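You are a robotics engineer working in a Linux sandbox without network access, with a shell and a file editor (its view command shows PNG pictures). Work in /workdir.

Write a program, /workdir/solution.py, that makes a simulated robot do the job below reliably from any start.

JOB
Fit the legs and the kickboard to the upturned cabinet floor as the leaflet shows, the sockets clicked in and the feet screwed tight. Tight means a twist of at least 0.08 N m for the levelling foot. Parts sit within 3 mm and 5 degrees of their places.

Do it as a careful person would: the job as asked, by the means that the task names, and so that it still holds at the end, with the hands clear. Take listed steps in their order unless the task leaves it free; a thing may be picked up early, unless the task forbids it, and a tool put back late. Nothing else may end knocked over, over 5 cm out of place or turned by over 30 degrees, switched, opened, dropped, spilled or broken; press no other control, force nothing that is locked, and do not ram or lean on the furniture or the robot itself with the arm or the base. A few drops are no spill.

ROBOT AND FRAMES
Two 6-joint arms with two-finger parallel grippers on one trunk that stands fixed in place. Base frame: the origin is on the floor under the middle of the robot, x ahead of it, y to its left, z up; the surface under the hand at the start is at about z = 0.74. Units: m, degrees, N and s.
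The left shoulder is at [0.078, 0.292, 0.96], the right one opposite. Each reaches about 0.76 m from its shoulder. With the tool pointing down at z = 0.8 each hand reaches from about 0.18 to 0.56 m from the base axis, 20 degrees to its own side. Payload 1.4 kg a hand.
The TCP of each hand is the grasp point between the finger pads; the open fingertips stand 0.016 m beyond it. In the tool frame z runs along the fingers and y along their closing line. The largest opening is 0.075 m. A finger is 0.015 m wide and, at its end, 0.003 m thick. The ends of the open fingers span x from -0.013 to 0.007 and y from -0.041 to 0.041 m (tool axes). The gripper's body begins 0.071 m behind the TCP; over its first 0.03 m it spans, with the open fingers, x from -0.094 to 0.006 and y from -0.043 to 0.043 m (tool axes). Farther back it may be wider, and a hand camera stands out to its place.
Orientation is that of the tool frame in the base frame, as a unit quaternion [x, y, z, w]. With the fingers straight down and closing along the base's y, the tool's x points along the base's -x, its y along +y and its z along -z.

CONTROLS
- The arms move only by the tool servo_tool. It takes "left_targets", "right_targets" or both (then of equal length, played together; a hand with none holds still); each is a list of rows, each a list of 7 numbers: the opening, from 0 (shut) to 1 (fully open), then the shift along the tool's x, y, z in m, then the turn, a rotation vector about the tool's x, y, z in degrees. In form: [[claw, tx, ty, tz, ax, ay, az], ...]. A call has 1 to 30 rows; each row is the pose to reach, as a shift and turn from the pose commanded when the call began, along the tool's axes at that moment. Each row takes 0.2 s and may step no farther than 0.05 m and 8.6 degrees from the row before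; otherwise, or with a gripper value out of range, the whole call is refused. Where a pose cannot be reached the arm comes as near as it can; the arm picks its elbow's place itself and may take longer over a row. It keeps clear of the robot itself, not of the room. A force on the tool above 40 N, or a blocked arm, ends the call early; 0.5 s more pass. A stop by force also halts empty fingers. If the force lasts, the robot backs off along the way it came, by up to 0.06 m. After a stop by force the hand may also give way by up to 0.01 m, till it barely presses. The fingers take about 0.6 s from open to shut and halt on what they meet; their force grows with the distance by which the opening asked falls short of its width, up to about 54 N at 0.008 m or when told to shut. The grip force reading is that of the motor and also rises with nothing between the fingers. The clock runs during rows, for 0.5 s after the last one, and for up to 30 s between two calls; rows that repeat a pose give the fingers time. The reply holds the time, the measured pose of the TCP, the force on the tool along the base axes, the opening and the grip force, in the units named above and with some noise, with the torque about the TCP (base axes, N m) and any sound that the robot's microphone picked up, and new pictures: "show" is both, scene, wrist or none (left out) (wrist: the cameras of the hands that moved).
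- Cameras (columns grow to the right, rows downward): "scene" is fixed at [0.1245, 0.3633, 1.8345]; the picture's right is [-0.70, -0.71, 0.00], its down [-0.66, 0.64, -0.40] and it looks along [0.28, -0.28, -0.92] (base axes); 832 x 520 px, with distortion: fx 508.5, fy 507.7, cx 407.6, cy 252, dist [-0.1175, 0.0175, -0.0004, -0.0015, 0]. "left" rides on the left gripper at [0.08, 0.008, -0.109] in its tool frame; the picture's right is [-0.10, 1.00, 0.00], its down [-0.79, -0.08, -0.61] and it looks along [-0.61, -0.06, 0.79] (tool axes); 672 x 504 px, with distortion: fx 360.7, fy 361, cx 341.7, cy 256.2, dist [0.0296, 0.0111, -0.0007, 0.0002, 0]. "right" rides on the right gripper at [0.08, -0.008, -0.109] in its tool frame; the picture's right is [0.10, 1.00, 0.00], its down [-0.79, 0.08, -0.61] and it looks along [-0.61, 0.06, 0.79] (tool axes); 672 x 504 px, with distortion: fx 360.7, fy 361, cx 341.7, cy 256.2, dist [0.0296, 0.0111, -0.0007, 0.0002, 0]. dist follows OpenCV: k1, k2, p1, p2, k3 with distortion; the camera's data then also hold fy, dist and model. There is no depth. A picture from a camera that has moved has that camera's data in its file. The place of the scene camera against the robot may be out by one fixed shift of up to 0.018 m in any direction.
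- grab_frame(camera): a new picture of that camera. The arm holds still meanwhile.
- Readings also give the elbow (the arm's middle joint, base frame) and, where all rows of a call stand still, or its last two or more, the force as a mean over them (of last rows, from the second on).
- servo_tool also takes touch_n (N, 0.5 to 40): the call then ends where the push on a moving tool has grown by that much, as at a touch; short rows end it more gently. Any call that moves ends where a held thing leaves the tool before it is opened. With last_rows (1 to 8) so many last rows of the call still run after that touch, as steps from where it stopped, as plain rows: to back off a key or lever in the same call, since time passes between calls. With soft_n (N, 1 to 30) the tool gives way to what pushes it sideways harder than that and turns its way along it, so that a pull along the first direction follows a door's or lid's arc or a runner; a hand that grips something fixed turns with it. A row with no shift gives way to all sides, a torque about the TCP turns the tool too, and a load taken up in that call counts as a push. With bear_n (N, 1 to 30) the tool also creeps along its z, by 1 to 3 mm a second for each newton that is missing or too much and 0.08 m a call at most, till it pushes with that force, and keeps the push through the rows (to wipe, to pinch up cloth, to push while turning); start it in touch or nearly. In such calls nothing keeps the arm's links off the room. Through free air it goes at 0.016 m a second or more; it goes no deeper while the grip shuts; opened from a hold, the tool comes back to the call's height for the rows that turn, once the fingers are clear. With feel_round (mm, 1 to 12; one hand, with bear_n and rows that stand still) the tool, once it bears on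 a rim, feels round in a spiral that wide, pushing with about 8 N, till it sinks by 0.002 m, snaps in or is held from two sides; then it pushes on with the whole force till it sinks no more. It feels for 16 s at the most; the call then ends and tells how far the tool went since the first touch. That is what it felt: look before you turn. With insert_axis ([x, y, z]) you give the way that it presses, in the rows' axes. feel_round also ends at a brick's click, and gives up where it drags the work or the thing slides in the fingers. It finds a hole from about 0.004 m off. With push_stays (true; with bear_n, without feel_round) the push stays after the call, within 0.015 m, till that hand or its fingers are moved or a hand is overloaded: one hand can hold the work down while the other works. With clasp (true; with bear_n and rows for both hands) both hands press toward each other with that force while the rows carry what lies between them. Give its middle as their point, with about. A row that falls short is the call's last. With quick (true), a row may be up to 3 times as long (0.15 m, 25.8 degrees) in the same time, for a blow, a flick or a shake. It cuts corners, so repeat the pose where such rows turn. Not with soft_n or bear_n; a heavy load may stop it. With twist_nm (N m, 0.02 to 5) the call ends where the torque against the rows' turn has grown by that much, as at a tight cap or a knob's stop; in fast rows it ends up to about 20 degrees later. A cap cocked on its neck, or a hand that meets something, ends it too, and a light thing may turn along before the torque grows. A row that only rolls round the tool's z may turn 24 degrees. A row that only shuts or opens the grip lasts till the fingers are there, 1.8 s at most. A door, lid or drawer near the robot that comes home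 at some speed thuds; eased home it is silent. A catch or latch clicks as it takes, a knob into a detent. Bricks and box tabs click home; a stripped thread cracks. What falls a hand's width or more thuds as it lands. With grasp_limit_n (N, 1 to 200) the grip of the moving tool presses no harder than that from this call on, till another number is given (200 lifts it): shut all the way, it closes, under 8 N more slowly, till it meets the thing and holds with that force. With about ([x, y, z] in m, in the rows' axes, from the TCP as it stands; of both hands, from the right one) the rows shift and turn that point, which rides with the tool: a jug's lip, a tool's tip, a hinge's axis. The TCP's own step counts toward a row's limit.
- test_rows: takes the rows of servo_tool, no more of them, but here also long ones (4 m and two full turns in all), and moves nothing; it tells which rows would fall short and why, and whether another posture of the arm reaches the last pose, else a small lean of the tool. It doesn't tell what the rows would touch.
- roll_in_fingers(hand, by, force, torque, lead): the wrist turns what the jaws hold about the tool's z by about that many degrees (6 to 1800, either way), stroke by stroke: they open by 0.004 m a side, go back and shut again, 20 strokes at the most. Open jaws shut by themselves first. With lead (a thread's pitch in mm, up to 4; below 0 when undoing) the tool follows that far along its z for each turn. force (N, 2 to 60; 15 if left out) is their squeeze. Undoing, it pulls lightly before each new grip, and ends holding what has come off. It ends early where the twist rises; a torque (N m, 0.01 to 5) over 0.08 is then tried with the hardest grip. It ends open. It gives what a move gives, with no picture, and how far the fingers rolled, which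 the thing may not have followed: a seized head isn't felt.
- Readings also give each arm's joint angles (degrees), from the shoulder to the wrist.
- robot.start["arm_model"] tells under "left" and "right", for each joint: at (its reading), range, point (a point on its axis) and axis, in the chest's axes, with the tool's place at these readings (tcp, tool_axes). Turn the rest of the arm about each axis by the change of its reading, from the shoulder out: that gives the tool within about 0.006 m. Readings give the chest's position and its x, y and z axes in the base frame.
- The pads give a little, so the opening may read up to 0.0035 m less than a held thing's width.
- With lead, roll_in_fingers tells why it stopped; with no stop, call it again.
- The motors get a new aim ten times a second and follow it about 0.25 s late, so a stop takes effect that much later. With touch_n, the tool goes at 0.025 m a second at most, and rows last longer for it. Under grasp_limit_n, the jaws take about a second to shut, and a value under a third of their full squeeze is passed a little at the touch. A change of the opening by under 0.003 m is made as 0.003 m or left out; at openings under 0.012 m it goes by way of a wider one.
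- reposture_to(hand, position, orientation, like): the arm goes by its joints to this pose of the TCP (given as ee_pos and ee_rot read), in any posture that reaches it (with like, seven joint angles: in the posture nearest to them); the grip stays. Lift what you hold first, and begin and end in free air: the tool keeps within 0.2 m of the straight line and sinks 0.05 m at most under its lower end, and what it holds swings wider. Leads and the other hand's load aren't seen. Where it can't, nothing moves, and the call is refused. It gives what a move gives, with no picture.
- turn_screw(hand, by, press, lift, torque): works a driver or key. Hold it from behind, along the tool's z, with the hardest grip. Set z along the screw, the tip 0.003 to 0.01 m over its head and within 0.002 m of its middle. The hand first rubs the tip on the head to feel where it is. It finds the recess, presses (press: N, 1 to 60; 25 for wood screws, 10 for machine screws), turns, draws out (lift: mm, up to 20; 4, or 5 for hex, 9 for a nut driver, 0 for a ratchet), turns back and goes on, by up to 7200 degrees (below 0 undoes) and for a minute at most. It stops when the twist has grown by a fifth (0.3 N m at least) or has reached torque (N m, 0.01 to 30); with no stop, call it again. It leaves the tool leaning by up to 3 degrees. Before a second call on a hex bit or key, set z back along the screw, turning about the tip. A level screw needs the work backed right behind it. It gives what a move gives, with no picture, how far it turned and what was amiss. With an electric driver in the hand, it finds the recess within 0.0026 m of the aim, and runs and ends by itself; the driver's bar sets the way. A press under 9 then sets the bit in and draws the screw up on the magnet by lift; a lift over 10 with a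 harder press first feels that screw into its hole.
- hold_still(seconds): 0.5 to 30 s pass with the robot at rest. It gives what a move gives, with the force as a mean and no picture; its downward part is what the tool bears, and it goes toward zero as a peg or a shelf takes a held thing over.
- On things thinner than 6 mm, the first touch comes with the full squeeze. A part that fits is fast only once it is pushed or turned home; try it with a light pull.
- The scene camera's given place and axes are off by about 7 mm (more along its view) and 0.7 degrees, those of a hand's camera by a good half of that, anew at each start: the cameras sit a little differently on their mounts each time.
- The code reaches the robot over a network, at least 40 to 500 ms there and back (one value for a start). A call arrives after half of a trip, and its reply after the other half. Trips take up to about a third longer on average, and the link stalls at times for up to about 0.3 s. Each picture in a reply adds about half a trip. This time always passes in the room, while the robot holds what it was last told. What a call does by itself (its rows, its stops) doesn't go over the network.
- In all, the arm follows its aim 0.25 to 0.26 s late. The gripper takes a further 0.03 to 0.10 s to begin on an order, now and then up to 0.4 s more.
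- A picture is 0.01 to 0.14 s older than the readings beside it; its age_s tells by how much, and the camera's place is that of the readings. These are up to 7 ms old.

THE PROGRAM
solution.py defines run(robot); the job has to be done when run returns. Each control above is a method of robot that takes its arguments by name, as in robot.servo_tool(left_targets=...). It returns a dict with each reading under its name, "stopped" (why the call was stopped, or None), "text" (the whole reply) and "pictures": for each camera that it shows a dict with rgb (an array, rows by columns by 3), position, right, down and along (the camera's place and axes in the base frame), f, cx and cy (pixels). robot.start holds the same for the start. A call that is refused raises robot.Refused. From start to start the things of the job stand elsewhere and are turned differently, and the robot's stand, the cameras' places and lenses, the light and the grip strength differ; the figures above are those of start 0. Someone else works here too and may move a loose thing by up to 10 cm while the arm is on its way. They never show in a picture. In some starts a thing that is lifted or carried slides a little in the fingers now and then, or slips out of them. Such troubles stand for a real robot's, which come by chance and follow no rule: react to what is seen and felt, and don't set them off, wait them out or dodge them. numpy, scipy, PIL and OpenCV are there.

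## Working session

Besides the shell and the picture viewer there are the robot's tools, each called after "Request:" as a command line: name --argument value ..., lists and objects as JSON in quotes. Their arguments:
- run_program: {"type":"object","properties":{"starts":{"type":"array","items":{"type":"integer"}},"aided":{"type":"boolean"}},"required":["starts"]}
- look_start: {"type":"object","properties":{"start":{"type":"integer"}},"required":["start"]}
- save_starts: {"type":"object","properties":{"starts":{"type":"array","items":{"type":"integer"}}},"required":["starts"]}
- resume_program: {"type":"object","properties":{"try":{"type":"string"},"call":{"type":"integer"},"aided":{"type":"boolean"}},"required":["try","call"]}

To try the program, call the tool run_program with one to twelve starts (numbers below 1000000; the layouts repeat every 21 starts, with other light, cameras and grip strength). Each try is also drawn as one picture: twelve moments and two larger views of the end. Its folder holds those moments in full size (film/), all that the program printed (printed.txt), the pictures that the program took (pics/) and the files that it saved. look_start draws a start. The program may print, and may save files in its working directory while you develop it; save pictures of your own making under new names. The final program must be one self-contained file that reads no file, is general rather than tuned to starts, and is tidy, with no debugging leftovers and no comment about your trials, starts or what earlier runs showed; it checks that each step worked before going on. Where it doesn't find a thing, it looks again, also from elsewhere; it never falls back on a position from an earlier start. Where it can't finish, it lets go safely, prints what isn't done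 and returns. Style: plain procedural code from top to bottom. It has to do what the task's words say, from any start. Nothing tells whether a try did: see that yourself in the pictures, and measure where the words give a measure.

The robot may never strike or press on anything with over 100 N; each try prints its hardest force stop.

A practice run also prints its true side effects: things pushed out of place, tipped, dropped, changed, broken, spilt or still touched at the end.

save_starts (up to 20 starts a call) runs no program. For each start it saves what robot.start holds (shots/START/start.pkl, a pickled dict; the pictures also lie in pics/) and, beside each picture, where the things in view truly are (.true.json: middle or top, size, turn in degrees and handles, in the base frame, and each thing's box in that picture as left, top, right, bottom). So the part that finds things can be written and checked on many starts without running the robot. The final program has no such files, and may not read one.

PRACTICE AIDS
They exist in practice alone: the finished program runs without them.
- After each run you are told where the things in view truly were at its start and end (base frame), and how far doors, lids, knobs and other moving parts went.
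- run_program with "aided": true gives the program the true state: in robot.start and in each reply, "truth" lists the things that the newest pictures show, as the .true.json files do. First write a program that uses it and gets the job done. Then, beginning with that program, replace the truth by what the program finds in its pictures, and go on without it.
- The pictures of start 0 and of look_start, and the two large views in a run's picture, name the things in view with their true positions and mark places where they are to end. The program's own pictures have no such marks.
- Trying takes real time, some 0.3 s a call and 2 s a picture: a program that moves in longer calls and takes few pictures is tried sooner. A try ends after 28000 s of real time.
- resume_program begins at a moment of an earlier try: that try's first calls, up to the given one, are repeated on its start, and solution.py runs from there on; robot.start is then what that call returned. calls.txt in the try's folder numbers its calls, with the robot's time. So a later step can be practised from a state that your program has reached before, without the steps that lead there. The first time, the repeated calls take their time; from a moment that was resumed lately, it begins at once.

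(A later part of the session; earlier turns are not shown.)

```bash
cd /workdir; cat src/p50_calibration.py src/p60_grasping.py
```

```text
# ---------------------------------------------------------------- the floor, and calibration by it

FLOOR_TOP = TABLE + 0.016
SEATS = np.array([(-115, -75, 0), (115, -75, 0), (-115, 52, 0), (115, 52, 0)]) * MM
HOLES = np.array([seat + (x * MM, y * MM, 0) for seat in SEATS for x, y in PEGS])


def camera_at(hand, q, way, errors):
    tool = inverse(STANCE[hand]) @ tool_at(hand, q + joint_error(hand, q, way, errors))
    return stance_of(hand, errors) @ tool @ frame(turn_of(errors[9:12]), errors[6:9]) @ ARMS[hand]["seat"]


def place_view(view):
    """Put a hand camera's view where the present calibration has it."""
    hand, errors = view["hand"], ARMS[view["hand"]]["errors"]
    view["pose"] = camera_at(hand, view["q"], view["way"], errors)
    view["tool"] = tool_at(hand, view["q"] + joint_error(hand, view["q"], view["way"], errors))
    view["own"] = hand_things(view["tool"], view["opening"])
    return view


def hand_view(hand, reply=None):
    """The view in a reply, or a new one."""
    pictures = reply["pictures"] if reply else {}
    if hand not in pictures:
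        pictures = WORLD["robot"].grab_frame(camera=hand)["pictures"]
    arm = ARMS[hand]
    view = make_view(pictures[hand], None, WORLD["white"][hand])
    q = joints_for(hand, STANCE[hand] @ picture_pose(pictures[hand]) @ inverse(arm["seat"]))
    return place_view(dict(view, hand=hand, q=q, way=arm["way"], opening=arm["opening"]))


def view_from(hand, q):
    """The view that a posture would give, without a new picture."""
    view = make_view(WORLD["robot"].start["pictures"][hand], None, WORLD["white"][hand])
    return place_view(dict(view, hand=hand, q=as_read(hand, q), way=0.0,
                           opening=ARMS[hand]["opening"]))


def scene_view():
    picture = WORLD["robot"].grab_frame(camera="scene")["pictures"]["scene"]
    view = make_view(picture, WORLD["scene"] @ picture_pose(picture), WORLD["white"]["scene"])
    return dict(view, hand=None)


def floor_things(pose):
    return [{"kind": "floor", "pose": pose}] + [
        {"kind": "holes", "pose": pose @ frame(place=seat)} for seat in SEATS]


def dark_dots(view, height, radius):
    """Pixels of the dark dots that could be round holes of that radius at that height."""
    grey = cv2.GaussianBlur(view["rgb"].mean(2), (0, 0), 0.7)
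    size = 2 * int(radius * view["f"][0] / (view["pose"][2, 3] - height) * 1.6) + 7
    ground = cv2.morphologyEx(grey, cv2.MORPH_CLOSE,
                              cv2.getStructuringElement(cv2.MORPH_ELLIPSE, (size, size)))
    _, _, stats, middles = cv2.connectedComponentsWithStats((grey < 0.72 * ground).astype(np.uint8))
    rays = to_rays(view, middles)
    depth = (view["pose"][2, 3] - height) / np.maximum(-rays[:, 2], 0.05)
    area = np.pi * (radius * view["f"][0] / depth) ** 2 * np.maximum(-rays[:, 2], 0.05)
    filled = stats[:, 4] > 0.4 * stats[:, 2] * stats[:, 3]
    return middles[filled & (stats[:, 4] > 0.3 * area) & (stats[:, 4] < 2.5 * area)]


def floor_guesses(view):
    """Floor poses that would explain the holes in a view, the likeliest first."""
    pixels = dark_dots(view, FLOOR_TOP, 0.0047)
    if len(pixels) < 6:
        return []
    dots = on_level(view, pixels, FLOOR_TOP)
    first, second = np.nonzero(np.triu(np.abs(cdist(dots, dots) - 0.0566) < 0.008))
    middles = (dots[first] + dots[second]) / 2
    middles = middles[(np.abs(cdist(middles, dots) - 0.0283) < 0.005).sum(1) >= 3]
    found = {}
    for (a, b), (k, l) in product(combinations(middles, 2), permutations(SEATS, 2)):
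        if abs(np.linalg.norm(a - b) / np.linalg.norm(k - l) - 1) < 0.12:
            turn = rot_z(np.arctan2(*(b - a)[1::-1]) - np.arctan2(*(l - k)[1::-1]))
            pose = frame(turn, (a + b) / 2 - turn @ (k + l) / 2)
            apart = cdist(apply(pose, HOLES), dots)
            holes = np.nonzero(apart.min(1) < 0.014)[0]
            if len(holes) >= 6:
                found[tuple(zip(holes, apart.argmin(1)[holes]))] = pose
    guesses = []
    for pairs in sorted(found, key=len, reverse=True)[:6]:
        holes, seen = np.array(pairs).T
        pose = found[pairs]
        for width in (8, 4, 2, 1, 1):
            points = apply(pose, HOLES[holes])
            miss = pixels[seen] - project(view, points)
            weight = np.tile(1 / (1 + (miss ** 2).sum(1) / width ** 2), 2)
            rows = np.vstack([edge_rows(view, points, np.tile(normal, (len(points), 1)), pose[:3, 3])
                              for normal in np.eye(2)])
            pose = moved(pose, np.linalg.solve((rows.T * weight) @ rows
                                               + np.diag(spread(10, 2) ** -2),
                                               rows.T @ (weight * miss.T.ravel())))
        guesses.append(pose)
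    return guesses


def sight_floor(view):
    """The floor's fit in a view: from where it is known to be, else from its holes."""
    others = [t for t in obstacles(WORLD["floor"]) if t["kind"] in SHAPES]
    slack = spread(15, 2) if view["hand"] else spread(20, 1)
    if WORLD["floor"]:
        fit = fit_edges([view], floor_things(WORLD["floor"]["pose"]), others, slack, (8, 4, 2, 2))
        if fit["share"] > 0.7 and fit["count"] > 80:
            return fit
    fits = [fit_edges([view], floor_things(guess), others, slack, (8, 4, 2))
            for guess in floor_guesses(view)]
    fits = [fit for fit in fits if fit["share"] > 0.58 and fit["count"] > 60]
    return max(fits, key=lambda fit: fit["count"] * fit["share"], default=None)


def balance_white(view, pose):
    """Scale a camera's colours so that the floor comes out white."""
    spots = apply(pose, box(np.linspace(-0.16, 0.16, 17), np.linspace(-0.11, 0.11, 12), [0]))
    pixels = project(view, spots)
    pixels = pixels[inside_picture(view, pixels, 2)].astype(int)
    colours = view["rgb"][pixels[:, 1], pixels[:, 0]]
    level = colours.sum(1)
    white = np.median(colours[level >= np.percentile(level, 60)], 0)
    WORLD["white"][view["hand"] or "scene"] *= white
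    view["rgb"] /= white


def add_sighting(view, fit):
    """Keep where the floor puts the camera, and how sure that is."""
    arm = fit["pose"][:3, 3] - view["pose"][:3, 3]
    carry = np.block([[np.eye(3), np.cross(arm, np.eye(3)).T], [np.zeros((3, 3)), np.eye(3)]])
    doubt = carry @ np.linalg.inv(fit["info"] / 4 + np.diag(spread(50, 10) ** -2)) @ carry.T
    rows = jacobian(view["hand"], view["q"], view["pose"][:3, 3])
    doubt += rows @ rows.T * (0.06 * DEG) ** 2 + np.diag(spread(0.2, 0.03) ** 2)
    WORLD["sightings"].append({
        "hand": view["hand"], "q": view["q"], "way": view["way"],
        "camera": inverse(fit["pose"]) @ view["pose"],
        "weight": np.linalg.cholesky(np.linalg.inv(doubt)).T})


def calibrate():
    """Fit both arms' errors and the floor's place to all sightings."""
    start = WORLD["floor"]["pose"]
    count = len(ERRORS)
    groups = [(hand, k * count, {key: np.array([s[key] for s in WORLD["sightings"]
                                                 if s["hand"] == hand])
                                 for key in ("q", "way", "camera", "weight")})
              for k, hand in enumerate(HANDS)]

    def floor_of(x):
        return frame(rot_z(yaw_of(start) + 0.1 * x[-1]),
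                     (*(start[:2, 3] + 0.1 * x[-3:-1]), FLOOR_TOP))

    def misses(x):
        parts = [x]
        for hand, at, seen in groups:
            if len(seen["q"]):
                cameras = camera_at(hand, seen["q"], seen["way"],
                                    ERRORS + ERROR_SPREAD * x[at:at + count])
                miss = (seen["weight"] @ step_between(cameras, floor_of(x) @ seen["camera"])[..., None])
                parts.append((miss / (1 + (miss ** 2).sum(1, keepdims=True) / 40) ** 0.35).ravel())
        return np.concatenate(parts)

    x = np.concatenate([(ARMS[hand]["errors"] - ERRORS) / ERROR_SPREAD for hand in HANDS]
                       + [np.zeros(3)])
    x = least_squares(misses, x, method="lm", max_nfev=12 * len(x), xtol=1e-4, ftol=1e-4).x
    for hand, at, _ in groups:
        ARMS[hand]["errors"] = ERRORS + ERROR_SPREAD * x[at:at + count]
        STANCE[hand] = stance_of(hand, ARMS[hand]["errors"])
    move_floor(floor_of(x))


def move_floor(pose):
    change = pose @ inverse(WORLD["floor"]["pose"])
    for thing in WORLD["things"]:
        if thing is WORLD["floor"] or "seat" in thing:
            thing["pose"] = change @ thing["pose"]


def know_floor(view, fit):
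    """Begin with a level floor where a first view has it."""
    eye, place = view["pose"][:3, 3], fit["pose"][:3, 3]
    place = eye + (place - eye) * (FLOOR_TOP - eye[2]) / (place[2] - eye[2])
    WORLD["floor"] = {"kind": "floor", "pose": frame(rot_z(yaw_of(fit["pose"])), place)}
    WORLD["things"].append(WORLD["floor"])


def lookouts(hand, point, distances, count, wide=1.0):
    """Random postures from which the hand's camera has the point clear of the fingers."""
    random = WORLD["random"]
    bearing = np.arctan2(*(point - SHOULDER[hand])[1::-1])
    turns = hand_turn(bearing + wide * random.uniform(-80, 80, count) * DEG,
                      random.uniform(-35, 40, count) * DEG,
                      wide * random.uniform(-35, 35, count) * DEG)
    spots = np.c_[wide * random.uniform(-0.3, 0.3, count), random.uniform(-0.42, -0.15, count),
                  np.ones(count)]
    spots = apply(ARMS[hand]["seat"], unit(spots) * random.uniform(*distances, (count, 1)))
    postures = joints_for(hand, frame(turns, point - (turns @ spots[..., None])[..., 0]))
    return postures[leeway(postures) > 3 * DEG]


def high_and_clear(hand, postures, height):
    """Those postures that keep the hand above all that may stand on the table."""
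    tips = apply(tool_at(hand, postures), hand_balls(WIDEST)[:, :3])
    postures = postures[(tips[..., 2] - 0.8 * np.maximum(tips[..., 0] - 0.55, 0)).min(1) > height]
    return postures[room(hand, postures) > 0.04]


def calibration_tour(hand, count=12):
    """Look at the floor from postures that differ as much as they can."""
    middle = WORLD["floor"]["pose"][:3, 3] if WORLD["floor"] else np.array([0.38, 0.06, FLOOR_TOP])
    postures = high_and_clear(hand, lookouts(hand, middle, (0.28, 0.42), 3000), 0.935)
    scale = np.array([3.0, 1.5, 1.0, 1.0, 1.5, 0.7])
    chosen = [np.argmin(np.abs((postures - np.median(postures, 0)) * scale).sum(1))]
    while len(chosen) < count:
        chosen.append(np.argmax(cdist(postures * scale, postures[chosen] * scale).min(1)))
    todo, seen = list(postures[chosen]), 0
    while todo:
        near = int(np.argmin([np.abs(q - posture(hand)).sum() for q in todo])) if seen else 0
        view = hand_view(hand, travel(hand, todo.pop(near), rest=2, show="wrist"))
        fit = sight_floor(view)
        if fit is None:
            continue
        if not WORLD["floor"]:
            know_floor(view, fit)
        if not seen:
            balance_white(view, fit["pose"])
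        seen += 1
        add_sighting(view, fit)
        calibrate()
        WORLD["views"].append(view)
    if seen < count // 2:
        raise RuntimeError("the %s camera doesn't find the cabinet floor" % hand)


# ---------------------------------------------------------------- taking parts

# Per part: the height on its axis where the fingers take it, and its width there.
HOLDS = {"socket": (0.0345, 0.046), "leg": (0.068, 0.032), "clip": (0.0195, 0.042),
         "foot": (0.058, 0.0534)}
# Per part: its height over the floor when it is home, how far above that it enters, and how
# far off it may be there.
FITS = {"socket": (-0.010, 0.010, 0.0013), "leg": (0.0057, 0.0223, 0.002),
        "clip": (0.028, 0.073, 0.0013), "foot": (0.0707, 0.030, 0.002)}
TURNS = {"socket": 4, "leg": 4, "clip": 1, "foot": 24}


def home_of(kind, seat, turn=0.0):
    """A part's fitted pose in the floor's frame."""
    return frame(rot_z(turn), SEATS[seat] + FITS[kind][0] * UP)


def open_width(kind):
    return min(HOLDS[kind][1] + 0.02, WIDEST)


def backed_off(tools, distance):
    """Tool poses drawn back, halfway between straight up and along the fingers."""
    return shifted(tools, distance * unit(UP - tools[..., :3, 2]))


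def grasps_of(thing):
    """Tool poses that hold a part with the fingers closing level."""
    kind, pose = thing["kind"], thing["pose"]
    yaw, pitch = (a.ravel() * DEG for a in np.meshgrid(np.arange(0, 360, 6), np.arange(-24, 80, 4)))
    tools = frame(hand_turn(yaw, pitch), apply(pose, HOLDS[kind][0] * UP))
    if kind == "clip":
        tools = tools[np.abs(tools[:, :3, 1] @ pose[:3, 0]) > 0.82]
    return tools


def feasible(hand, tools, opening, things, rise):
    """Which tool poses the hand can go down to, and how much room it has there."""
    q = joints_for(hand, tools)
    gap = np.full(len(tools), -1.0)
    keep = np.nonzero((leeway(q) > 2 * DEG)
                      & (leeway(joints_for(hand, backed_off(tools, rise))) > 0))[0]
    for part in (0.0, 0.4, 1.0):
        if len(keep):
            poses = backed_off(tools[keep], part * rise)
            there = np.minimum(hand_gaps(poses, opening, things),
                               own_room(hand, joints_for(hand, poses), opening) - 0.004)
            gap[keep] = np.minimum(gap[keep], there) if part else there
            keep = keep[gap[keep] > 0]
    return gap


def press_cost(hand, tools, axis):
    """How badly a push down the axis through this point loads the wrist."""
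    q = joints_for(hand, tools)
    places = chain(hand, q)[1]
    levers = np.linalg.norm(places[:, 3:5, :2] - axis[:2], axis=-1)
    return levers.sum(1) + 0.02 * np.abs(q[:, 5]) + 0.03 * np.maximum(1 - leeway(q) / (10 * DEG), 0)


def fitting_plan(hand, thing, seat):
    """The best grasp for fitting a part at a seat: its cost, the tool pose and the part's turn."""
    kind = thing["kind"]
    things = obstacles(thing)
    tools = grasps_of(thing)
    tools = tools[tools[:, 2, 2] < -np.cos(29 * DEG)]
    gap = feasible(hand, tools, open_width(kind), things, 0.05)
    tools, gap = tools[gap > 0], gap[gap > 0]
    under = [t for t in things if t.get("seat") != seat or kind == "leg"]
    best = None
    for turn in np.arange(TURNS[kind]) * 2 * np.pi / TURNS[kind] if len(tools) else []:
        home = WORLD["floor"]["pose"] @ home_of(kind, seat, turn)
        there = home @ inverse(thing["pose"]) @ tools
        top = joints_for(hand, shifted(there, (FITS[kind][1] + 0.015) * UP))
        keep = np.nonzero(leeway(top) > 0)[0]
        if len(keep):
            space = feasible(hand, there[keep], open_width(kind), under, 0.01)
            cost = press_cost(hand, there[keep], home[:3, 3]) + np.where(space > 0, 0, np.inf)
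            cost += 8 * np.maximum(0.003 - np.minimum(space, gap[keep]), 0)
            if cost.min() < (best["cost"] if best else np.inf):
                best = {"hand": hand, "thing": thing, "cost": cost.min(), "turn": turn,
                        "tool": tools[keep[cost.argmin()]]}
    return best


def drawn(*but):
    return [t for t in obstacles(*but) if t["kind"] in SHAPES]


def measure(view, thing, slack, reaches=(22, 11, 5, 3, 2)):
    fit = fit_edges([view], [thing], drawn(thing), slack, reaches)
    dbg_fit("m", [view], [thing], drawn(thing), fit)  #D
    return fit


def standing(pose, height):
    return frame(rot_z(yaw_of(pose)), (*pose[:2, 3], height))


def pick(plan):
    """Take a part up, looking at it on the way down."""
    hand, thing, tool = plan["hand"], plan["thing"], plan["tool"]
    kind = thing["kind"]
    over = backed_off(tool, 0.05)
    reply = travel(hand, joints_for(hand, over), claw=open_width(kind) / WIDEST, rest=2, show="wrist")
    fit = measure(hand_view(hand, reply), thing, np.r_[0.02, 0.02, 0.002, 0.003, 0.003, 0.2])
    if fit["share"] < 0.55:
        raise RuntimeError("the %s isn't where it was" % kind)
    pose = standing(fit["pose"], fit["pose"][2, 3])
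    tool = frame(tool[:3, :3], apply(pose, HOLDS[kind][0] * UP))
    thing["pose"] = standing(pose, thing["pose"][2, 3])
    unhindered(hand, glide(hand, backed_off(tool, 0.02), 0.3, rest=0))
    for _ in range(3):
        run_in(hand, joints_for(hand, tool))
        if np.linalg.norm(tool_now(hand)[:3, 3] - tool[:3, 3]) < 0.0025:
            break
    dbg_arm("at grasp", hand, tool)  #D
    set_claw(hand, 0.0, 5)
    dbg_arm("shut", hand, tool)  #D
    if abs(ARMS[hand]["opening"] + 0.001 - HOLDS[kind][1]) > 0.004:
        raise RuntimeError("the fingers missed the %s" % kind)
    grip = inverse(tool_now(hand)) @ pose
    grip[1, 3] -= apply(grip, HOLDS[kind][0] * UP)[1]
    ARMS[hand]["held"] = {"thing": thing, "grip": grip}
    unhindered(hand, glide(hand, backed_off(tool_now(hand), 0.04)))


def part_now(hand):
    return tool_now(hand) @ ARMS[hand]["held"]["grip"]


def tool_for(hand, part):
    return part @ inverse(ARMS[hand]["held"]["grip"])


def let_go(hand, rise):
    """Open without strain on the part, and draw the hand up. Returns the view from there."""
    thing = ARMS[hand]["held"]["thing"]
    thing["pose"], tool = part_now(hand), tool_now(hand)
    ARMS[hand]["held"] = None
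    set_claw(hand, open_width(thing["kind"]))
    dbg_arm("open", hand, tool)  #D
    goal = next(pose for pose in (shifted(tool, rise * UP), backed_off(tool, rise), tool)
                if pose is tool or leeway(joints_for(hand, pose)) > -2 * DEG)
    return hand_view(hand, glide(hand, goal, 0.4, rest=2, show="wrist"))
```

```bash
cd /workdir; cat src/p70_fitting.py hooks.py exp3.py build.py
```

```text
# ---------------------------------------------------------------- fitting parts

SURE = {"socket": 0.82, "leg": 0.82, "clip": 0.72, "foot": 0.72}


def fitted(kind, seat):
    return next((t for t in WORLD["things"] if t["kind"] == kind and t.get("seat") == seat), None)


def floor_near(view, seat, others):
    """The floor's pose as a view has it, weighted toward one seat."""
    things = floor_things(WORLD["floor"]["pose"])
    things.insert(0, things.pop(seat + 1))
    things += [t for t in obstacles() if "seat" in t and t["kind"] == "socket"]
    others = drawn(WORLD["floor"], *things) + others
    fit = fit_edges([view], things, others, np.r_[0.006, 0.006, 0.002, 0.005, 0.005, 0.02],
                    (10, 5, 3, 2))
    dbg_fit("floor", [view], things, others, fit)  #D
    if fit["share"] < 0.55 or fit["count"] < 25:
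        raise RuntimeError("the cabinet floor isn't where it was")
    move_floor(standing(fit["pose"], FLOOR_TOP) @ frame(place=-SEATS[seat]))
    return fit["pose"] @ frame(place=-SEATS[seat])


def sight_home(view, seat, target):
    """The held part's fitted pose as a view has it; target gives it in the floor's frame."""
    held = ARMS[view["hand"]]["held"]
    held["thing"]["pose"] = view["tool"] @ held["grip"]
    return floor_near(view, seat, [held["thing"]]) @ target


def leg_lean(view, seat):
    """How a leg stands off its nominal pose, in the floor's frame: it has play in its socket."""
    floor = sight_home(view, seat, np.eye(4))
    leg = {"kind": "leg", "pose": floor @ home_of("leg", seat)}
    others = drawn(fitted("leg", seat)) + [ARMS[view["hand"]]["held"]["thing"]]
    fit = fit_edges([view], [leg], others, np.r_[0.0003, 0.0003, 0.0004, 0.015, 0.015, 0.001],
                    (6, 3, 2))
    dbg_fit("under", [view], [leg], others, fit)  #D
    pose = fit["pose"] if fit["share"] > 0.6 else leg["pose"]
    return inverse(floor) @ pose @ inverse(home_of("leg", seat))


def measure_grip(view, search=True):
    """Find how the part sits in the fingers; it may have slid or swung. Tells if it was found."""
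    held = ARMS[view["hand"]]["held"]
    kind, fits = held["thing"]["kind"], []
    slides = np.arange(0, 0.043 if kind == "leg" else 0.015, 0.007)
    for swing, slide in product((0, 10, -10, 20, -20), slides) if search else [(0, 0)]:
        pose = view["tool"] @ frame(rot_y(swing * DEG)) @ held["grip"]
        thing = {"kind": kind, "pose": shifted(pose, -slide * UP)}
        fits.append(measure(view, thing, np.r_[0.004, 0.004, 0.004, 0.04, 0.04, 0.05]))
        if fits[-1]["share"] > SURE[kind]:
            break
    fit = max(fits, key=lambda fit: fit["share"])
    found = fit["share"] > SURE[kind] - 0.2 * search
    if found:
        held["grip"] = inverse(view["tool"]) @ fit["pose"]
    return found


def over(home, height):
    return home @ frame(place=np.multiply.outer(height, UP))


def showing_place(hand, part):
    """A posture near to that pose of the held part, where its outline shows best."""
    held = ARMS[hand]["held"]
    shifts = prism(circle(0.06, 10), 0, 0.015)
    postures = joints_for(hand, tool_for(hand, shifted(part, shifts)))
    scores = np.where((leeway(postures) > -2 * DEG) & (room(hand, postures) > 0.008), 0.0, -1.0)
    for k in np.nonzero(scores == 0)[0]:
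        view = view_from(hand, postures[k])
        thing = {"kind": held["thing"]["kind"], "pose": view["tool"] @ held["grip"]}
        channels = visible_edges(view, [thing], drawn(), 10)[2]
        scores[k] = (1 / (channels ** 2).sum(1)).sum()
    return postures[scores.argmax()]


def line_up(hand, seat, turn):
    """Measure the held part beside its seat. Returns its place in the floor's frame."""
    kind = ARMS[hand]["held"]["thing"]["kind"]
    target = home_of(kind, seat, turn)
    goal = showing_place(hand, over(WORLD["floor"]["pose"] @ target, FITS[kind][1] + 0.018))
    view = hand_view(hand, travel(hand, goal, rest=2, show="wrist"))
    if not measure_grip(view):
        raise RuntimeError("the %s isn't in the fingers as it was" % kind)
    if kind in ("clip", "foot"):
        target = leg_lean(view, seat) @ target
    home = sight_home(view, seat, target)
    if height_over(hand, home) < FITS[kind][1] + 0.01:
        glide(hand, shifted(tool_now(hand), (FITS[kind][1] + 0.02 - height_over(hand, home)) * UP))
    return target, home


def hover(hand, seat, target, home):
    """Bring the held part to just over the rim. Returns its fitted pose and whether it is true.

    The second joint alone lets the part down the last bit, so the part waits on that joint's arc.
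    """
    kind = ARMS[hand]["held"]["thing"]["kind"]
    rim = over(home, FITS[kind][1])
    drop = jacobian(hand, posture(hand), rim[:3, 3])[:3, 1]
    drop /= -drop[2]
    reply = run_in(hand, joints_for(hand, tool_for(hand, shifted(rim, -0.0025 * drop))), show="wrist")
    for trims in range(4):
        view = hand_view(hand, reply)
        if kind == "socket":
            measure_grip(view, False)
        home = sight_home(view, seat, target)
        place = part_now(hand)[:3, 3]
        miss = place - over(home, FITS[kind][1])[:3, 3]
        height, miss = miss[2], miss + miss[2] * drop
        dbg("hover", kind, trims, height / MM, (miss / MM).round(1))  #D
        if height < 0.005 and np.linalg.norm(miss) < FITS[kind][2]:
            return home, True
        if trims == 3 or not 0.0005 < height < 0.005 or np.linalg.norm(miss) > 0.005:
            return home, False
        reply = trim(hand, place, miss, show="wrist")


def enter(hand, seat, turn):
    """Let the held part down on its seat until it sinks in. Returns its fitted pose."""
    kind = ARMS[hand]["held"]["thing"]["kind"]
    rim, depth = FITS[kind][1], 0.005 if kind == "socket" else 0.008
    for attempt in range(12):
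        if attempt % 4 == 0:
            if attempt:
                glide(hand, shifted(tool_now(hand), 0.018 * UP), 0.3)
            target, home = line_up(hand, seat, turn)
        home, true = hover(hand, seat, target, home)
        if not true:
            continue
        follow(hand, posture(hand) + (0, 0.7 * DEG, 0, 0, 0, 0), free=False)
        dbg_part("dropped", hand, over(home, rim))  #D
        view = hand_view(hand, lower(hand, home, rim - depth, 0, show="wrist"))
        home = sight_home(view, seat, target)
        miss = apply(inverse(over(home, rim)), part_now(hand)[:3, 3])
        dbg_part("landed %d" % attempt, hand, over(home, rim))  #D
        if miss[2] < -0.4 * depth or (kind == "socket" and np.hypot(*miss[:2]) < 0.0008):
            return home
    raise RuntimeError("the %s doesn't go into its place" % kind)


def lower(hand, home, height, force, step=0.002, **options):
    """Take the held part down to a height over its fitted pose, with a push of that force."""
    start = height_over(hand, home)
    heights = np.linspace(start, height, int(abs(start - height) / step) + 3)[1:]
    postures = joints_for(hand, tool_for(hand, over(home, heights)))
    push = jacobian(hand, postures[-1], home[:3, 3])[:3].T @ -UP
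    reply = follow(hand, postures, 1.0, load=force * push, free=False, rest=2, **options)
    dbg_part("lower %.0f %s" % (height / MM, force), hand, home)  #D
    return reply


def height_over(hand, home):
    return apply(inverse(home), part_now(hand)[:3, 3])[2]


def widest_stroke(hand, top, things):
    """Tool turns for the widest clockwise stroke about a foot, with as little pitch as will do."""
    bearing = np.arctan2(*(top - SHOULDER[hand])[1::-1])
    best, most = [], 0
    for pitch in np.arange(0, 42, 4) * DEG:
        turns = hand_turn(bearing + np.arange(90, -91, -6) * DEG, pitch)
        labels, count = ndimage.label(feasible(hand, frame(turns, top), WIDEST, things, 0.01) > 0.004)
        for label in range(1, count + 1):
            worth = (labels == label).sum() * np.exp(-pitch / (45 * DEG))
            if worth > most:
                best, most = turns[labels == label], worth
    return best
import pickle as _pk, time as _time, traceback as _tb, os as _os
np.set_printoptions(suppress=True,linewidth=250,precision=2)
cv2.setNumThreads(1)
_OUT=open('out.txt','w'); _LOG=open('log.pkl','wb'); _N=[0,0]; _os.makedirs('fits',exist_ok=True)
def dbg(*a):
    _OUT.write('%d %.0fs '%(_N[0],WORLD['reply']['clock'])+' '.join('%g'%round(x,2) if isinstance(x,float) else str(x) for x in a)+'\n'); _OUT.flush()
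def mmd(step): return np.r_[np.asarray(step[:3])/MM,np.asarray(step[3:])/DEG].round(1)
_KNOWN=('_ee_pos','_ee_rot','_wrist_force','_mean force','_wrist_torque','_opening','_grasp_force','_joint angles','_elbow',' z of')
class _Proxy:
    def __init__(s,r):
        s.r=r; s.start=r.start; s.Refused=r.Refused
        _pk.dump(('start',{a:({c:{x:y for x,y in p.items() if x!='rgb'} for c,p in b.items()} if a=='pictures' else b) for a,b in r.start.items()}),_LOG)
    def __getattr__(s,name):
        def f(**k):
            r=getattr(s.r,name)(**k); _N[0]+=1
            for c,p in r.get('pictures',{}).items(): p['call']=(_N[0],c)
            slim={a:({c:{x:y for x,y in p.items() if x!='rgb'} for c,p in b.items()} if a=='pictures' else b) for a,b in r.items()}
            _pk.dump(('call',_N[0],name,k,slim),_LOG); _LOG.flush()
            ex={a:b for a,b in r.items() if not a.endswith(_KNOWN) and a not in ('text','clock','truth','pictures','chest position','chest axes','stops so far') and b is not None}
            if ex: dbg('!',name,ex)
            return r
        return f
_make_view=make_view
def make_view(picture,pose,white):
    v=_make_view(picture,pose,white); v['call']=picture.get('call'); v['white']=np.array(white); return v
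def slim_view(v): return {k:x for k,x in v.items() if k!='rgb'}
def _draw(view,things,others,size=300):
    pts,n,c=visible_edges(view,list(things),list(others),2,2.0); U=project(view,pts)
    im=(255*np.clip(view['rgb']*.85,0,1)**.6).astype(np.uint8)
    m=project(view,apply(things[0]['pose'],np.vstack([p['points'] for p in SHAPES[things[0]['kind']]]))); m=np.clip(m,0,im.shape[1::-1]); lo,hi=m.min(0),m.max(0); c=(lo+hi)/2; half=max(hi-lo)/2+15
    if half>150: size*=2
    scale=size/2/half; o=c-half
    im=cv2.warpAffine(im,np.array([[scale,0,-o[0]*scale],[0,scale,-o[1]*scale]]),(size,size),flags=cv2.INTER_CUBIC)
    for u in (U-o)*scale: cv2.circle(im,(int(u[0]*16),int(u[1]*16)),10,(255,0,0),-1,cv2.LINE_AA,4)
    return np.ascontiguousarray(im[::-1,::-1]) if view.get('hand') else im
def dbg_fit(tag,views,things,others,fit):
    ch=fit['pose']@inverse(things[0]['pose']); placed=[{'kind':t['kind'],'pose':ch@t['pose']} for t in things]
    sd=np.sqrt(np.diag(np.linalg.inv(fit['info']+np.diag(spread(50,20)**-2.))))
    dbg('fit',tag,things[0]['kind'],'%.2f'%fit['share'],fit['count'],'d',mmd(step_between(things[0]['pose'],fit['pose'])),'sd',mmd(sd),'at',(fit['pose'][:3,3]/MM).round(1),'%.1f'%(yaw_of(fit['pose'])/DEG),'%.1f'%(tilt_of(fit['pose'])/DEG))
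    _pk.dump(('fit',_N[0],tag,[slim_view(v) for v in views],[dict(t) for t in things],[dict(t) for t in others],fit),_LOG); _LOG.flush()
    _N[1]+=1; im=_draw(views[-1],placed,others); cv2.putText(im,'%d %s %.2f'%(_N[0],tag,fit['share']),(3,14),0,.45,(255,255,0),1)
    cv2.imwrite('fits/%04d_%03d_%s_%s.jpg'%(_N[0],_N[1],tag,things[0]['kind']),im[...,::-1])
def dbg_arm(tag,hand,goal=None):
    a=ARMS[hand]; r=WORLD['reply']; T=tool_now(hand)
    dbg(tag,hand[0],'tcp',(T[:3,3]/MM).round(1),*(['err',mmd(step_between(goal,T))] if goal is not None else []),'lag',((a['aim']-a['q'])/DEG).round(1),'F',np.round(r.get(hand+'_mean force',r[hand+'_wrist_force']),1),'T',r[hand+'_wrist_torque'],'o',round(a['opening']/MM,1),r[hand+'_grasp_force'])
def dbg_state():
    _pk.dump(('state',_N[0],{k:v for k,v in WORLD.items() if k not in ('robot','reply','views')},ARMS),_LOG); _LOG.flush()
def _logged(run):
    def wrapped(robot):
        t=_time.process_time()
        try: run(_Proxy(robot))
        except Exception: _OUT.write(_tb.format_exc()); print('CRASH',_tb.format_exc()[-100:])
        dbg_state(); _OUT.write('cpu %.0f s\n'%(_time.process_time()-t)); _OUT.flush()
    return wrapped
_KINDS={'cabinet leg':'leg','leg socket':'socket','levelling foot':'foot','plinth clip':'clip','cabinet floor':'floor','green kickboard':'board'}
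def truth_things(reply):
    out=[]
    tr=reply['truth']
    for t in tr:
        k=_KINDS.get(t['name'])
        if not k: continue
        T=frame(rot_z(t['yaw']*DEG),[*t['centre'][:2],t['foot_top_z'][0]])
        if k=='floor': T[2,3]=.756
        if k=='board': T=T@frame(place=(0,.0045,0))
        if k=='clip': T=T@frame(place=(0,-.0115,0))
        out.append({'kind':k,'pose':T,'tilt':t['tilt']})
    return out
def dbg_truth(kind,near,reply=None):
    r=reply or WORLD['reply']
    if 'truth' not in r: return
    c=[t for t in r['truth'] if _KINDS.get(t['name'])==kind]
    if c:
        t=min(c,key=lambda t:np.linalg.norm(np.array(t['centre'][:2])-near[:2])); dbg('   truth',kind,t['centre'],t['foot_top_z'],'yaw',t['yaw'],'tilt',t['tilt'])
def dbg_part(tag,hand,T):
    a=ARMS[hand]; r=WORLD['reply']
    dbg(tag,'err',*mmd(step_between(T,part_now(hand))),'lag',*((a['aim']-a['q'])/DEG).round(1),'F',*np.round(r.get(hand+'_mean force',r[hand+'_wrist_force']),0),'T',*r[hand+'_wrist_torque'])
import pickle
def setup(robot,hands):
    begin(robot)
    for h in HANDS:
        v=hand_view(h,robot.start); fit=sight_floor(v)
        if fit and not WORLD['floor']: know_floor(v,fit)
    th=truth_things(robot.start)
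    WORLD['things']+=[t for t in th if t['kind']!='floor']
    for h in HANDS: park(h)
    for h in hands:
        calibration_tour(h); park(h)
    retruth()
    dbg('floor',WORLD['floor']['pose'][:3,3]/MM,yaw_of(WORLD['floor']['pose'])/DEG); dbg_truth('floor',np.zeros(2),robot.start)
    WORLD['views']=[]
def retruth():
    th=truth_things(send('left',np.array([ARMS['left']['aim']]),show='scene'))
    G=WORLD['floor']['pose']@inverse([t for t in th if t['kind']=='floor'][0]['pose'])
    keep=[t for t in WORLD['things'] if 'seat' in t]
    new=[dict(t,pose=G@t['pose']) for t in th if t['kind']!='floor']
    WORLD['things']=[WORLD['floor']]+keep+[t for t in new if not any(k['kind']==t['kind'] and np.linalg.norm(k['pose'][:2,3]-t['pose'][:2,3])<.02 for k in keep)]
def scene_truth(kind,near):
    r=send('left',np.array([ARMS['left']['aim']]),show='both'); dbg_truth(kind,near,r)
def bring(kind,seat,hands=HANDS,again=True):
    plans=[p for h in hands for t in WORLD['things'] if t['kind']==kind and 'seat' not in t for p in [fitting_plan(h,t,seat)] if p]
    if not plans: dbg('NO PLAN',kind,seat); return None,None
    p=min(plans,key=lambda p:p['cost']); h=p['hand']; dbg('PLAN',kind,seat,h,p['cost'],joints_for(h,p['tool'])/DEG)
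    park(other_hand(h))
    try: pick(p)
    except RuntimeError as e:
        dbg('RETRY',str(e)); set_claw(h,WIDEST); park(h); retruth(); return bring(kind,seat,hands,False) if again else (None,None)
    return h,enter(h,seat,p['turn'])
def done(h,seat,home,rise):
    t=ARMS[h]['held']['thing']; v=let_go(h,rise); dbg_truth(t['kind'],home[:2,3]); t.update(seat=seat); t['pose']=measure(v,t,spread(3,3))['pose']
def run(robot):
    setup(robot,HANDS)
    for seat in (3,2):
        h,home=bring('socket',seat); WORLD['sounds']=''
        if not h: continue
        for f in (8,16,22,28,34):
            lower(h,home,-.0005,f)
            if 'snap' in WORLD['sounds']: break
        lower(h,home,0,0); done(h,seat,home,.045)
    for seat in (3,2):
        if not fitted('socket',seat): continue
        h,home=bring('leg',seat)
        if not h: continue
        for z,f in ((.002,0),(-.001,0),(-.001,5),(0,0)): lower(h,home,z,f)
        done(h,seat,home,.06)
    for seat in (3,2):
        if not fitted('leg',seat): continue
        h,home=bring('clip',seat)
        if not h: continue
        for z,f in ((.03,0),(.005,0),(-.002,0),(-.001,4),(0,0)): lower(h,home,z,f)
        done(h,seat,home,.11)
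    h,home=bring('foot',3)
    for z,f in ((.02,0),(.014,0),(.01,0)): lower(h,home,z,f,show='wrist'); dbg_truth('foot',home[:2,3])
    lower(h,home,height_over(h,home),0)
    t=ARMS[h]['held']['thing']; t['pose']=part_now(h); z=height_over(h,home); ARMS[h]['held']=None; t['seat']=3
    for k in range(16):
        top=over(home,z+.058)[:3,3]; turns=widest_stroke(h,top,obstacles(t,fitted('leg',3)))
        if not k: dbg('stroke',len(turns),np.arccos(-turns[0][2,2])/DEG)
        set_claw(h,WIDEST,grasp_limit_n=8)
        follow(h,joints_for(h,frame(turns[::-1],top)) if k else straight(h,tool_now(h),frame(turns[0],top)))
        v=hand_view(h); t['pose']=measure(v,t,spread(3,3))['pose']; z=apply(inverse(home),t['pose'][:3,3])[2]; dbg('HEIGHT',k,z/MM)
        set_claw(h,0,6); dbg_arm('grip',h,frame(turns[0],top))
        for part in np.array_split(np.arange(len(turns)),2):
            r=follow(h,joints_for(h,frame(turns[part],top)),load=jacobian(h,posture(h),top)[:3].T@-UP*2,free=False,show='wrist'); dbg_arm('turned',h,frame(turns[part[-1]],top))
        dbg_truth('foot',home[:2,3])
    set_claw(h,WIDEST)
    dbg_state()
import sys,glob,re
# build.py release | build.py dev [extra.py]
src=''.join(open(f).read() for f in sorted(glob.glob('/workdir/src/p*.py')))
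if sys.argv[1]=='release':
    src=''.join(l for l in src.splitlines(True) if not l.rstrip().endswith('#D')).rstrip()+'\n'
else:
    src+='\n'+open('/workdir/hooks.py').read()+''.join('\n'+open(f).read() for f in sys.argv[2:])+'\nrun=_logged(run)\n'
compile(src,'solution.py','exec'); open('/workdir/solution.py','w').write(src); print(len(src.splitlines()),'lines')
```

```bash
cd /workdir; cat fake.py replay.py lib_dev.py dev.py shapefit.py sheet.py pic.py; ls runs | tail -30; ls shots/0 shots/0/pics
```

```text
"""Kinematic stand-in for the robot, for logic tests: python3 fake.py START [START..] runs solution.py"""
import sys, os, runpy, pickle, numpy as np, cv2
sys.path.insert(0,'/workdir')
import dev as D
from dev import *
from lib_dev import load, truth
KINDS={'cabinet leg':'leg','leg socket':'socket','levelling foot':'foot','plinth clip':'clip','cabinet floor':'floor','green kickboard':'board'}
NAMES={v:k for k,v in KINDS.items()}
def things_of(s):
    out=[]
    for t in truth(s):
        k=KINDS[t['name']]; T=frame(rot_z(t['yaw']*DEG),[*t['centre'][:2],t['foot_top_z'][0]])
        if k=='floor': T[2,3]=.756
        if k=='board': T=T@frame(place=(0,.0045,0))
        if k=='clip': T=T@frame(place=(0,-.0115,0))
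        out.append({'kind':k,'pose':T})
    return out
class Refused(Exception): pass
class Fake:
    Refused=Refused
    def __init__(s,n):
        s.r0=load(n); s.things=things_of(n); s.rng=np.random.default_rng(n); s.clock=0.; s.turned={}; s.heard=None
        s.q={h:read_joints(h,s.r0) for h in HANDS}; s.cmd={h:tool_at(h,s.q[h]) for h in HANDS}
        s.off={h:s.rng.normal(0,1.*DEG,6) for h in HANDS}; s.open={h:.075 for h in HANDS}; s.held={h:None for h in HANDS}
        s.X={h:inverse(s.cmd[h])@picture_pose(s.r0['pictures'][h]) for h in HANDS}; s.way={h:np.zeros(6) for h in HANDS}
        s.start=s.reply(['scene','left','right'])
    def true(s,h): return tool_at(h,s.q[h]+s.off[h]+joint_error(h,s.q[h],s.way[h],ERRORS))
    def pic(s,c):
        p=dict(s.r0['pictures'][c]); p['dist']=np.zeros(5); own=[]
        if c=='scene': T=picture_pose(p)
        else:
            R=tool_at(c,s.q[c])@s.X[c]; T=s.true(c)@s.X[c]; p.update(position=R[:3,3],right=R[:3,0],down=R[:3,1],along=R[:3,2]); own=hand_things(s.true(c),s.open[c])
        H,W=p['rgb'].shape[:2]; v=make_view(p,T,1); im=np.zeros((2*H,2*W,3),np.uint8); im[:]=COLOURS[TOP]*190
        fl=[t for t in s.things if t['kind']=='floor'][0]; items=[]
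        for t in floor_things(fl['pose'])+[t for t in s.things if t is not fl]+own:
            for pc in SHAPES.get(t['kind'],[]):
                P=apply(inverse(T)@t['pose'],pc['points'])
                if P[:,2].max()<.02: continue
                if P[:,2].min()<.02:
                    E=apply(inverse(T)@t['pose'],pc['edges']); E=E[(E[:,0,2]-.02)*(E[:,1,2]-.02)<0]
                    P=np.vstack([P[P[:,2]>=.02],E[:,0]+(E[:,1]-E[:,0])*((.02-E[:,0,2])/(E[:,1,2]-E[:,0,2]))[:,None]])
                d=np.linalg.norm(apply(t['pose'],pc['middle'])-T[:3,3])
                if t['kind'] in('floor','holes'): d={RIM:30,WHITE:20,HOLE:10}[pc['material']]
                if t['kind']=='board' and pc['material']==BLACK: d=np.linalg.norm(apply(t['pose'],(0,0,.057))-T[:3,3])+(1e-4 if apply(inverse(t['pose']),T[:3,3])[1]>0 else -1e-4)
                items.append((d,to_pixels(v,P[:,:2]/P[:,2:]),pc['material']))
        for d,U,m in sorted(items,key=lambda a:-a[0]):
            cv2.fillConvexPoly(im,cv2.convexHull(np.round(np.clip(U*2+.5,-2e4,2e4)*16).astype(np.int32)),(COLOURS[m]*190).tolist(),8,4)
        p['rgb']=cv2.GaussianBlur(cv2.resize(im,(W,H),interpolation=cv2.INTER_AREA),(0,0),.7); return p
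    def reply(s,cams=()):
        r={'stopped':None,'text':'','clock':s.clock,'pictures':{c:s.pic(c) for c in cams}}
        if s.heard: r['heard']=s.heard; s.heard=None
        for h in HANDS:
            T=tool_at(h,s.q[h]); r.update({h+'_ee_pos':T[:3,3].round(4),h+'_ee_rot':Rotation.from_matrix(T[:3,:3]).as_quat().round(3),h+'_joint angles':np.insert(s.q[h]/DEG,2,0).round(1),h+'_opening':s.open[h],h+'_grasp_force':50. if s.held[h] else 0.,h+'_wrist_force':[0,0,0],h+'_mean force':[0,0,0],h+'_wrist_torque':[0,0,0]})
        r['truth']=[{'name':NAMES[t['kind']],'centre':apply(t['pose'],{'clip':(0,.0115,0),'board':(0,-.0045,0)}.get(t['kind'],(0,0,0))).round(3).tolist(),'foot_top_z':[round(t['pose'][2,3],3),0],'yaw':round(yaw_of(t['pose'])/DEG),'tilt':round(tilt_of(t['pose'])/DEG)} for t in s.things if t['kind'] in NAMES]
        return r
    def grab_frame(s,camera): return {'pictures':{camera:s.pic(camera)}}
    def hold_still(s,seconds): s.clock+=seconds; return s.reply()
    def goto(s,h,T):
        c=joints_for(h,T); s.cmd[h]=T
        if np.abs(tool_at(h,c)-T).max()>1e-4 or leeway(c)<-6.5*DEG: print('FAKE out of reach',h,c/DEG)
        old=s.q[h]; s.q[h]=np.clip(s.q[h],c-FRICTION,c+FRICTION); s.way[h]=np.tanh(3*(c-s.q[h])/FRICTION)
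        if s.held[h]:
            t=s.held[h][0]; was=t['pose']; P=s.true(h)@s.held[h][1]; fl=[t for t in s.things if t['kind']=='floor'][0]['pose']; loc=apply(inverse(fl),was[:3,3])
            low=.756 if abs(loc[0])<.17 and abs(loc[1])<.12 else .74
            if t['kind'] in FITS and np.linalg.norm(SEATS[:,:2]-loc[:2],axis=1).min()<.004: low=.756+FITS[t['kind']][0]+(max(0,.016-s.turned.get(id(t),0)*.004/2/np.pi) if t['kind']=='foot' else 0)
            if P[2,3]<low-1e-4 and was[2,2]>.9:
                if t['kind']=='foot' and low>.8:
                    d=-wrap(yaw_of(P)-yaw_of(was)); d=min(d,4*2*np.pi-s.turned.get(id(t),0)); s.turned[id(t)]=s.turned.get(id(t),0)+d; was=frame(rot_z(-d)@was[:3,:3],was[:3,3])
                if t['kind']=='socket' and low<.75 and low>.741 and not t.get('snapped') and P[2,3]<low-.01: t['snapped']=True; s.heard='snap'
                P=frame(was[:3,:3],(*was[:2,3],low)); q=joints_for(h,P@inverse(s.held[h][1])); s.q[h]=q-s.off[h]-joint_error(h,q-s.off[h],s.way[h],ERRORS)
            t['pose']=s.true(h)@s.held[h][1]
    def reposture_to(s,hand,position,orientation): s.goto(hand,frame(Rotation.from_quat(orientation).as_matrix(),position)); return s.reply()
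    def servo_tool(s,show=None,**k):
        moved=[]
        for h in HANDS:
            rows=k.get(h+'_targets')
            if not rows: continue
            moved.append(h); C=s.cmd[h]; last=C; assert 1<=len(rows)<=30
            for row in rows:
                T=C@frame(turn_of(np.array(row[4:])*DEG),row[1:4]); d=step_between(last,T); last=T
                if np.linalg.norm(d[:3])>.05 or np.linalg.norm(d[3:])>8.6*DEG: raise Refused('step %s'%d)
                s.goto(h,T); s.clock+=.2; w=row[0]*.075
                if s.held[h] and w>s.open[h]: s.held[h]=None
                if not s.held[h]:
                    if w<s.open[h]:
                        for t in s.things:
                            wd={'socket':.045,'leg':.032,'clip':.04,'foot':.054,'board':.016}.get(t['kind'])
                            if wd and w<wd<s.open[h] and distance_to(t,apply(s.true(h),[(0,0,.01)]))[0]<0.001: s.held[h]=(t,inverse(s.true(h))@t['pose']); w=wd
                    s.open[h]=w
        s.clock+=.7
        return s.reply({'wrist':moved,'scene':['scene'],'both':moved+['scene']}.get(show,[]))
if __name__=='__main__':
    for n in map(int,sys.argv[1:]):
        d=f'/workdir/tmp/fake{n}'; os.system(f'rm -rf {d}; mkdir -p {d}'); os.chdir(d)
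        runpy.run_path('/workdir/solution.py')['run'](Fake(n))
"""Replay robot: hands back the logged replies of a run, in order."""
from dev import *
import re
class Done(BaseException): pass
class Replay:
    class Refused(Exception): pass
    def __init__(s,run,upto=10**9):
        L=readlog(run); s.run=run; s.calls=[l for l in L if l[0]=='call' and l[1]<=upto]; s.i=0
        st=[l for l in L if l[0]=='start']
        s.start=s.full(0,st[0][1]) if st else load(int(re.search(r'start(\d+)',run).group(1)))
    def full(s,n,r):
        r=dict(r); r['pictures']={c:dict(p,call=(n,c),rgb=cv2.imread(pic_file(s.run,(n,c)))[...,::-1]) for c,p in r.get('pictures',{}).items()}; return r
    def __getattr__(s,name):
        def f(**k):
            if s.i>=len(s.calls): raise Done()
            _,n,nm,kk,r=s.calls[s.i]; s.i+=1
            if nm!=name or set(kk)!=set(k): print('DIVERGED at',n,nm,name,set(kk)^set(k)); raise Done()
            return s.full(n,r)
        return f
import pickle, json, numpy as np, cv2
def load(s): return pickle.load(open(f'/workdir/shots/{s}/start.pkl','rb'))
def truth(s,c='scene'): return json.load(open(f'/workdir/shots/{s}/pics/000_{c}.true.json'))['things']
def save(n,im): cv2.imwrite(f'/workdir/tmp/{n}.png',im[...,::-1] if im.ndim==3 else im)
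def grid(ims,w):
    ims=list(ims)
    while len(ims)%w: ims.append(np.zeros_like(ims[0]))
    return np.vstack([np.hstack(ims[i:i+w]) for i in range(0,len(ims),w)])
import glob as _g, pickle, json, sys
from lib_dev import *
for _f in sorted(_g.glob('/workdir/src/p*.py')): exec(compile(open(_f).read(),_f,'exec'))
np.set_printoptions(suppress=True,linewidth=200,precision=2)
def rep_cam(p):
    U,_,V=np.linalg.svd(np.array([p['right'],p['down'],p['along']]).T); return frame(U@V,p['position'])
def rep_tool(r,h): return frame(Rotation.from_quat(r[h+'_ee_rot']).as_matrix(),r[h+'_ee_pos'])
def draw(view,things,others=(),scale=3,crop=True,size=None,gamma=.7):
    pts,n,c=visible_edges(view,list(things),list(others),2,1.5); U=project(view,pts)
    im=(255*np.clip(view['rgb']*.85,0,1)**gamma).astype(np.uint8)
    if crop:
        m=project(view,apply(things[0]['pose'],np.vstack([p['points'] for p in SHAPES[things[0]['kind']]]))); lo,hi=m.min(0),m.max(0); c=(lo+hi)/2; half=min(max(hi-lo)/2+12,330); scale=(size or 380)/2/half; o=c-half; sz=(size or 380,)*2
    else: o=np.zeros(2); sz=(int(im.shape[1]*scale),int(im.shape[0]*scale))
    im=cv2.warpAffine(im,np.array([[scale,0,-o[0]*scale],[0,scale,-o[1]*scale]]),sz,flags=cv2.INTER_CUBIC)
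    for u in (U-o)*scale: cv2.circle(im,(int(u[0]*16),int(u[1]*16)),10,(255,0,0),-1,cv2.LINE_AA,4)
    return im
def readlog(run):
    f=open(f'/workdir/{run}/log.pkl','rb'); out=[]
    while True:
        try: out.append(pickle.load(f))
        except EOFError: return out
_PM={}
def pic_file(run,call):
    import glob
    if run not in _PM:
        m={}
        for c in ('left','right','scene'):
            fs=sorted(glob.glob(f'/workdir/{run}/pics/*_{c}.png'),key=lambda f:int(f.split('/')[-1].split('_')[0]))
            ns=[0]+[l[1] for l in readlog(run) if l[0]=='call' and c in l[4].get('pictures',{})]
            m.update({(n,c):f for n,f in zip(ns,fs)})
        _PM[run]=m
    return _PM[run][call]
def full_view(run,v):
    return dict(v,rgb=cv2.imread(pic_file(run,v['call'] or (0,v['hand'] or 'scene')))[...,::-1].astype(np.float32)/np.float32(v['white']))
from dev import *
import inspect
def shapefit(kind,fn,obs,names,iters=4,slack=np.r_[.02,.02,.02,.5*DEG,.5*DEG,.3]):
    par={k:v.default for k,v in inspect.signature(fn).parameters.items() if k in names}
    for it in range(iters):
        SHAPES[kind]=fn(**par); A=[];b=[]
        for o in obs:
            v,t,oth=o[:3]; f=fit_edges([v],[t],oth,slack,(8,4,3,2) if it==0 else (3,2),centre=o[3] if len(o)>3 else None); t['pose']=f['pose']; t['f']=f
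        n=len(par); H=np.eye(n)/1.5**2; g=np.zeros(n)
        for o in obs:
            v,t,oth=o[:3]; SHAPES[kind]=fn(**par)
            pts,nr,ch=visible_edges(v,[t],oth,3,1.5); miss,st=find_steps(v,pts,nr,ch,3); J=edge_rows(v,pts,nr,t['pose'][:3,3]); U=project(v,pts); cols=[]
            from scipy.spatial import cKDTree
            for k in par:
                SHAPES[kind]=fn(**{**par,k:par[k]+.3}); p2,n2,_=visible_edges(v,[t],oth,3,.5); U2=project(v,p2)
                d,j=cKDTree(np.c_[U2,n2*4]).query(np.c_[U,nr*4]); cols.append(np.where(d<2.5,((U2[j]-U)*n2[j]).sum(1),0)/.3)
            S=np.array(cols).T; w=np.clip(st/.012-.3,0,1)/(1+(miss/.6)**2)**2
            Hpp=(J.T*w)@J+np.diag(1/slack**2); Hps=(J.T*w)@S
            H+=(S.T*w)@S-Hps.T@np.linalg.solve(Hpp,Hps); g+=S.T@(w*miss)-Hps.T@np.linalg.solve(Hpp,J.T@(w*miss))
        d=np.linalg.solve(H,g)*1.0
        for k,x in zip(par,d): par[k]=max(par[k]+x,.05) if par[k]>0 else par[k]+x
    SHAPES[kind]=fn(**par)
    print(kind,{k:'%.2f(%.2f)'%(v,s) for (k,v),s in zip(par.items(),np.sqrt(np.diag(np.linalg.inv(H))))},['%.2f'%o[1]['f']['share'] for o in obs])
    return [draw(o[0],[o[1]],o[2]) for o in obs]
import sys,glob,cv2,numpy as np
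# sheet.py RUN pattern [cols] [size]
fs=sorted(sum([glob.glob(f'/workdir/{sys.argv[1]}/fits/*{p}*') for p in sys.argv[2].split(',')],[])); w=int(sys.argv[3]) if len(sys.argv)>3 else 5; z=int(sys.argv[4]) if len(sys.argv)>4 else 300
ims=[cv2.resize(cv2.imread(f),(z,z),interpolation=cv2.INTER_AREA) for f in fs]
while len(ims)%w: ims.append(ims[0]*0)
cv2.imwrite('/workdir/tmp/a.png',np.vstack([np.hstack(ims[i:i+w]) for i in range(0,len(ims),w)])); print(len(fs))
import sys; sys.path.insert(0,'/workdir')
from dev import *
# pic.py RUN cols scale n[:cam] ...  -> tmp/a.png
run=sys.argv[1]; cols=int(sys.argv[2]); sc=float(sys.argv[3]); L=readlog(run); have=[(l[1],c) for l in L if l[0]=='call' for c in l[4].get('pictures',{})]
ims=[]
for a in sys.argv[4:]:
    n,_,c=a.partition(':'); n=int(n); key=min([h for h in have if not c or h[1][0]==c],key=lambda h:abs(h[0]-n))
    im=cv2.imread(pic_file(run,key))[...,::-1]; im=im if key[1]=='scene' else im[::-1,::-1]
    im=cv2.resize((255*(im/255.)**.75).astype(np.uint8),(int(672*sc),int(504*sc)),interpolation=cv2.INTER_AREA); cv2.putText(im,'%d %s'%key,(3,14),0,.5,(255,255,0),1); ims.append(im)
save('a',grid(ims,cols))
002_start1
004_start0
005_start0
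006_start11
006_start15
006_start3
007_start11
008_start15
009_start0
010_start0
011_start0
012_start0
013_start0
013_start12
014_start0
014_start12
015_start12
016_start12
017_start0
017_start12
017_start2
018_start0
018_start12
019_start0
019_start12
020_start0
020_start12
shots/0:
pics
start.pkl

shots/0/pics:
000_left.json
000_left.png
000_left.true.json
000_right.json
000_right.png
000_right.true.json
000_scene.json
000_scene.png
000_scene.true.json
```

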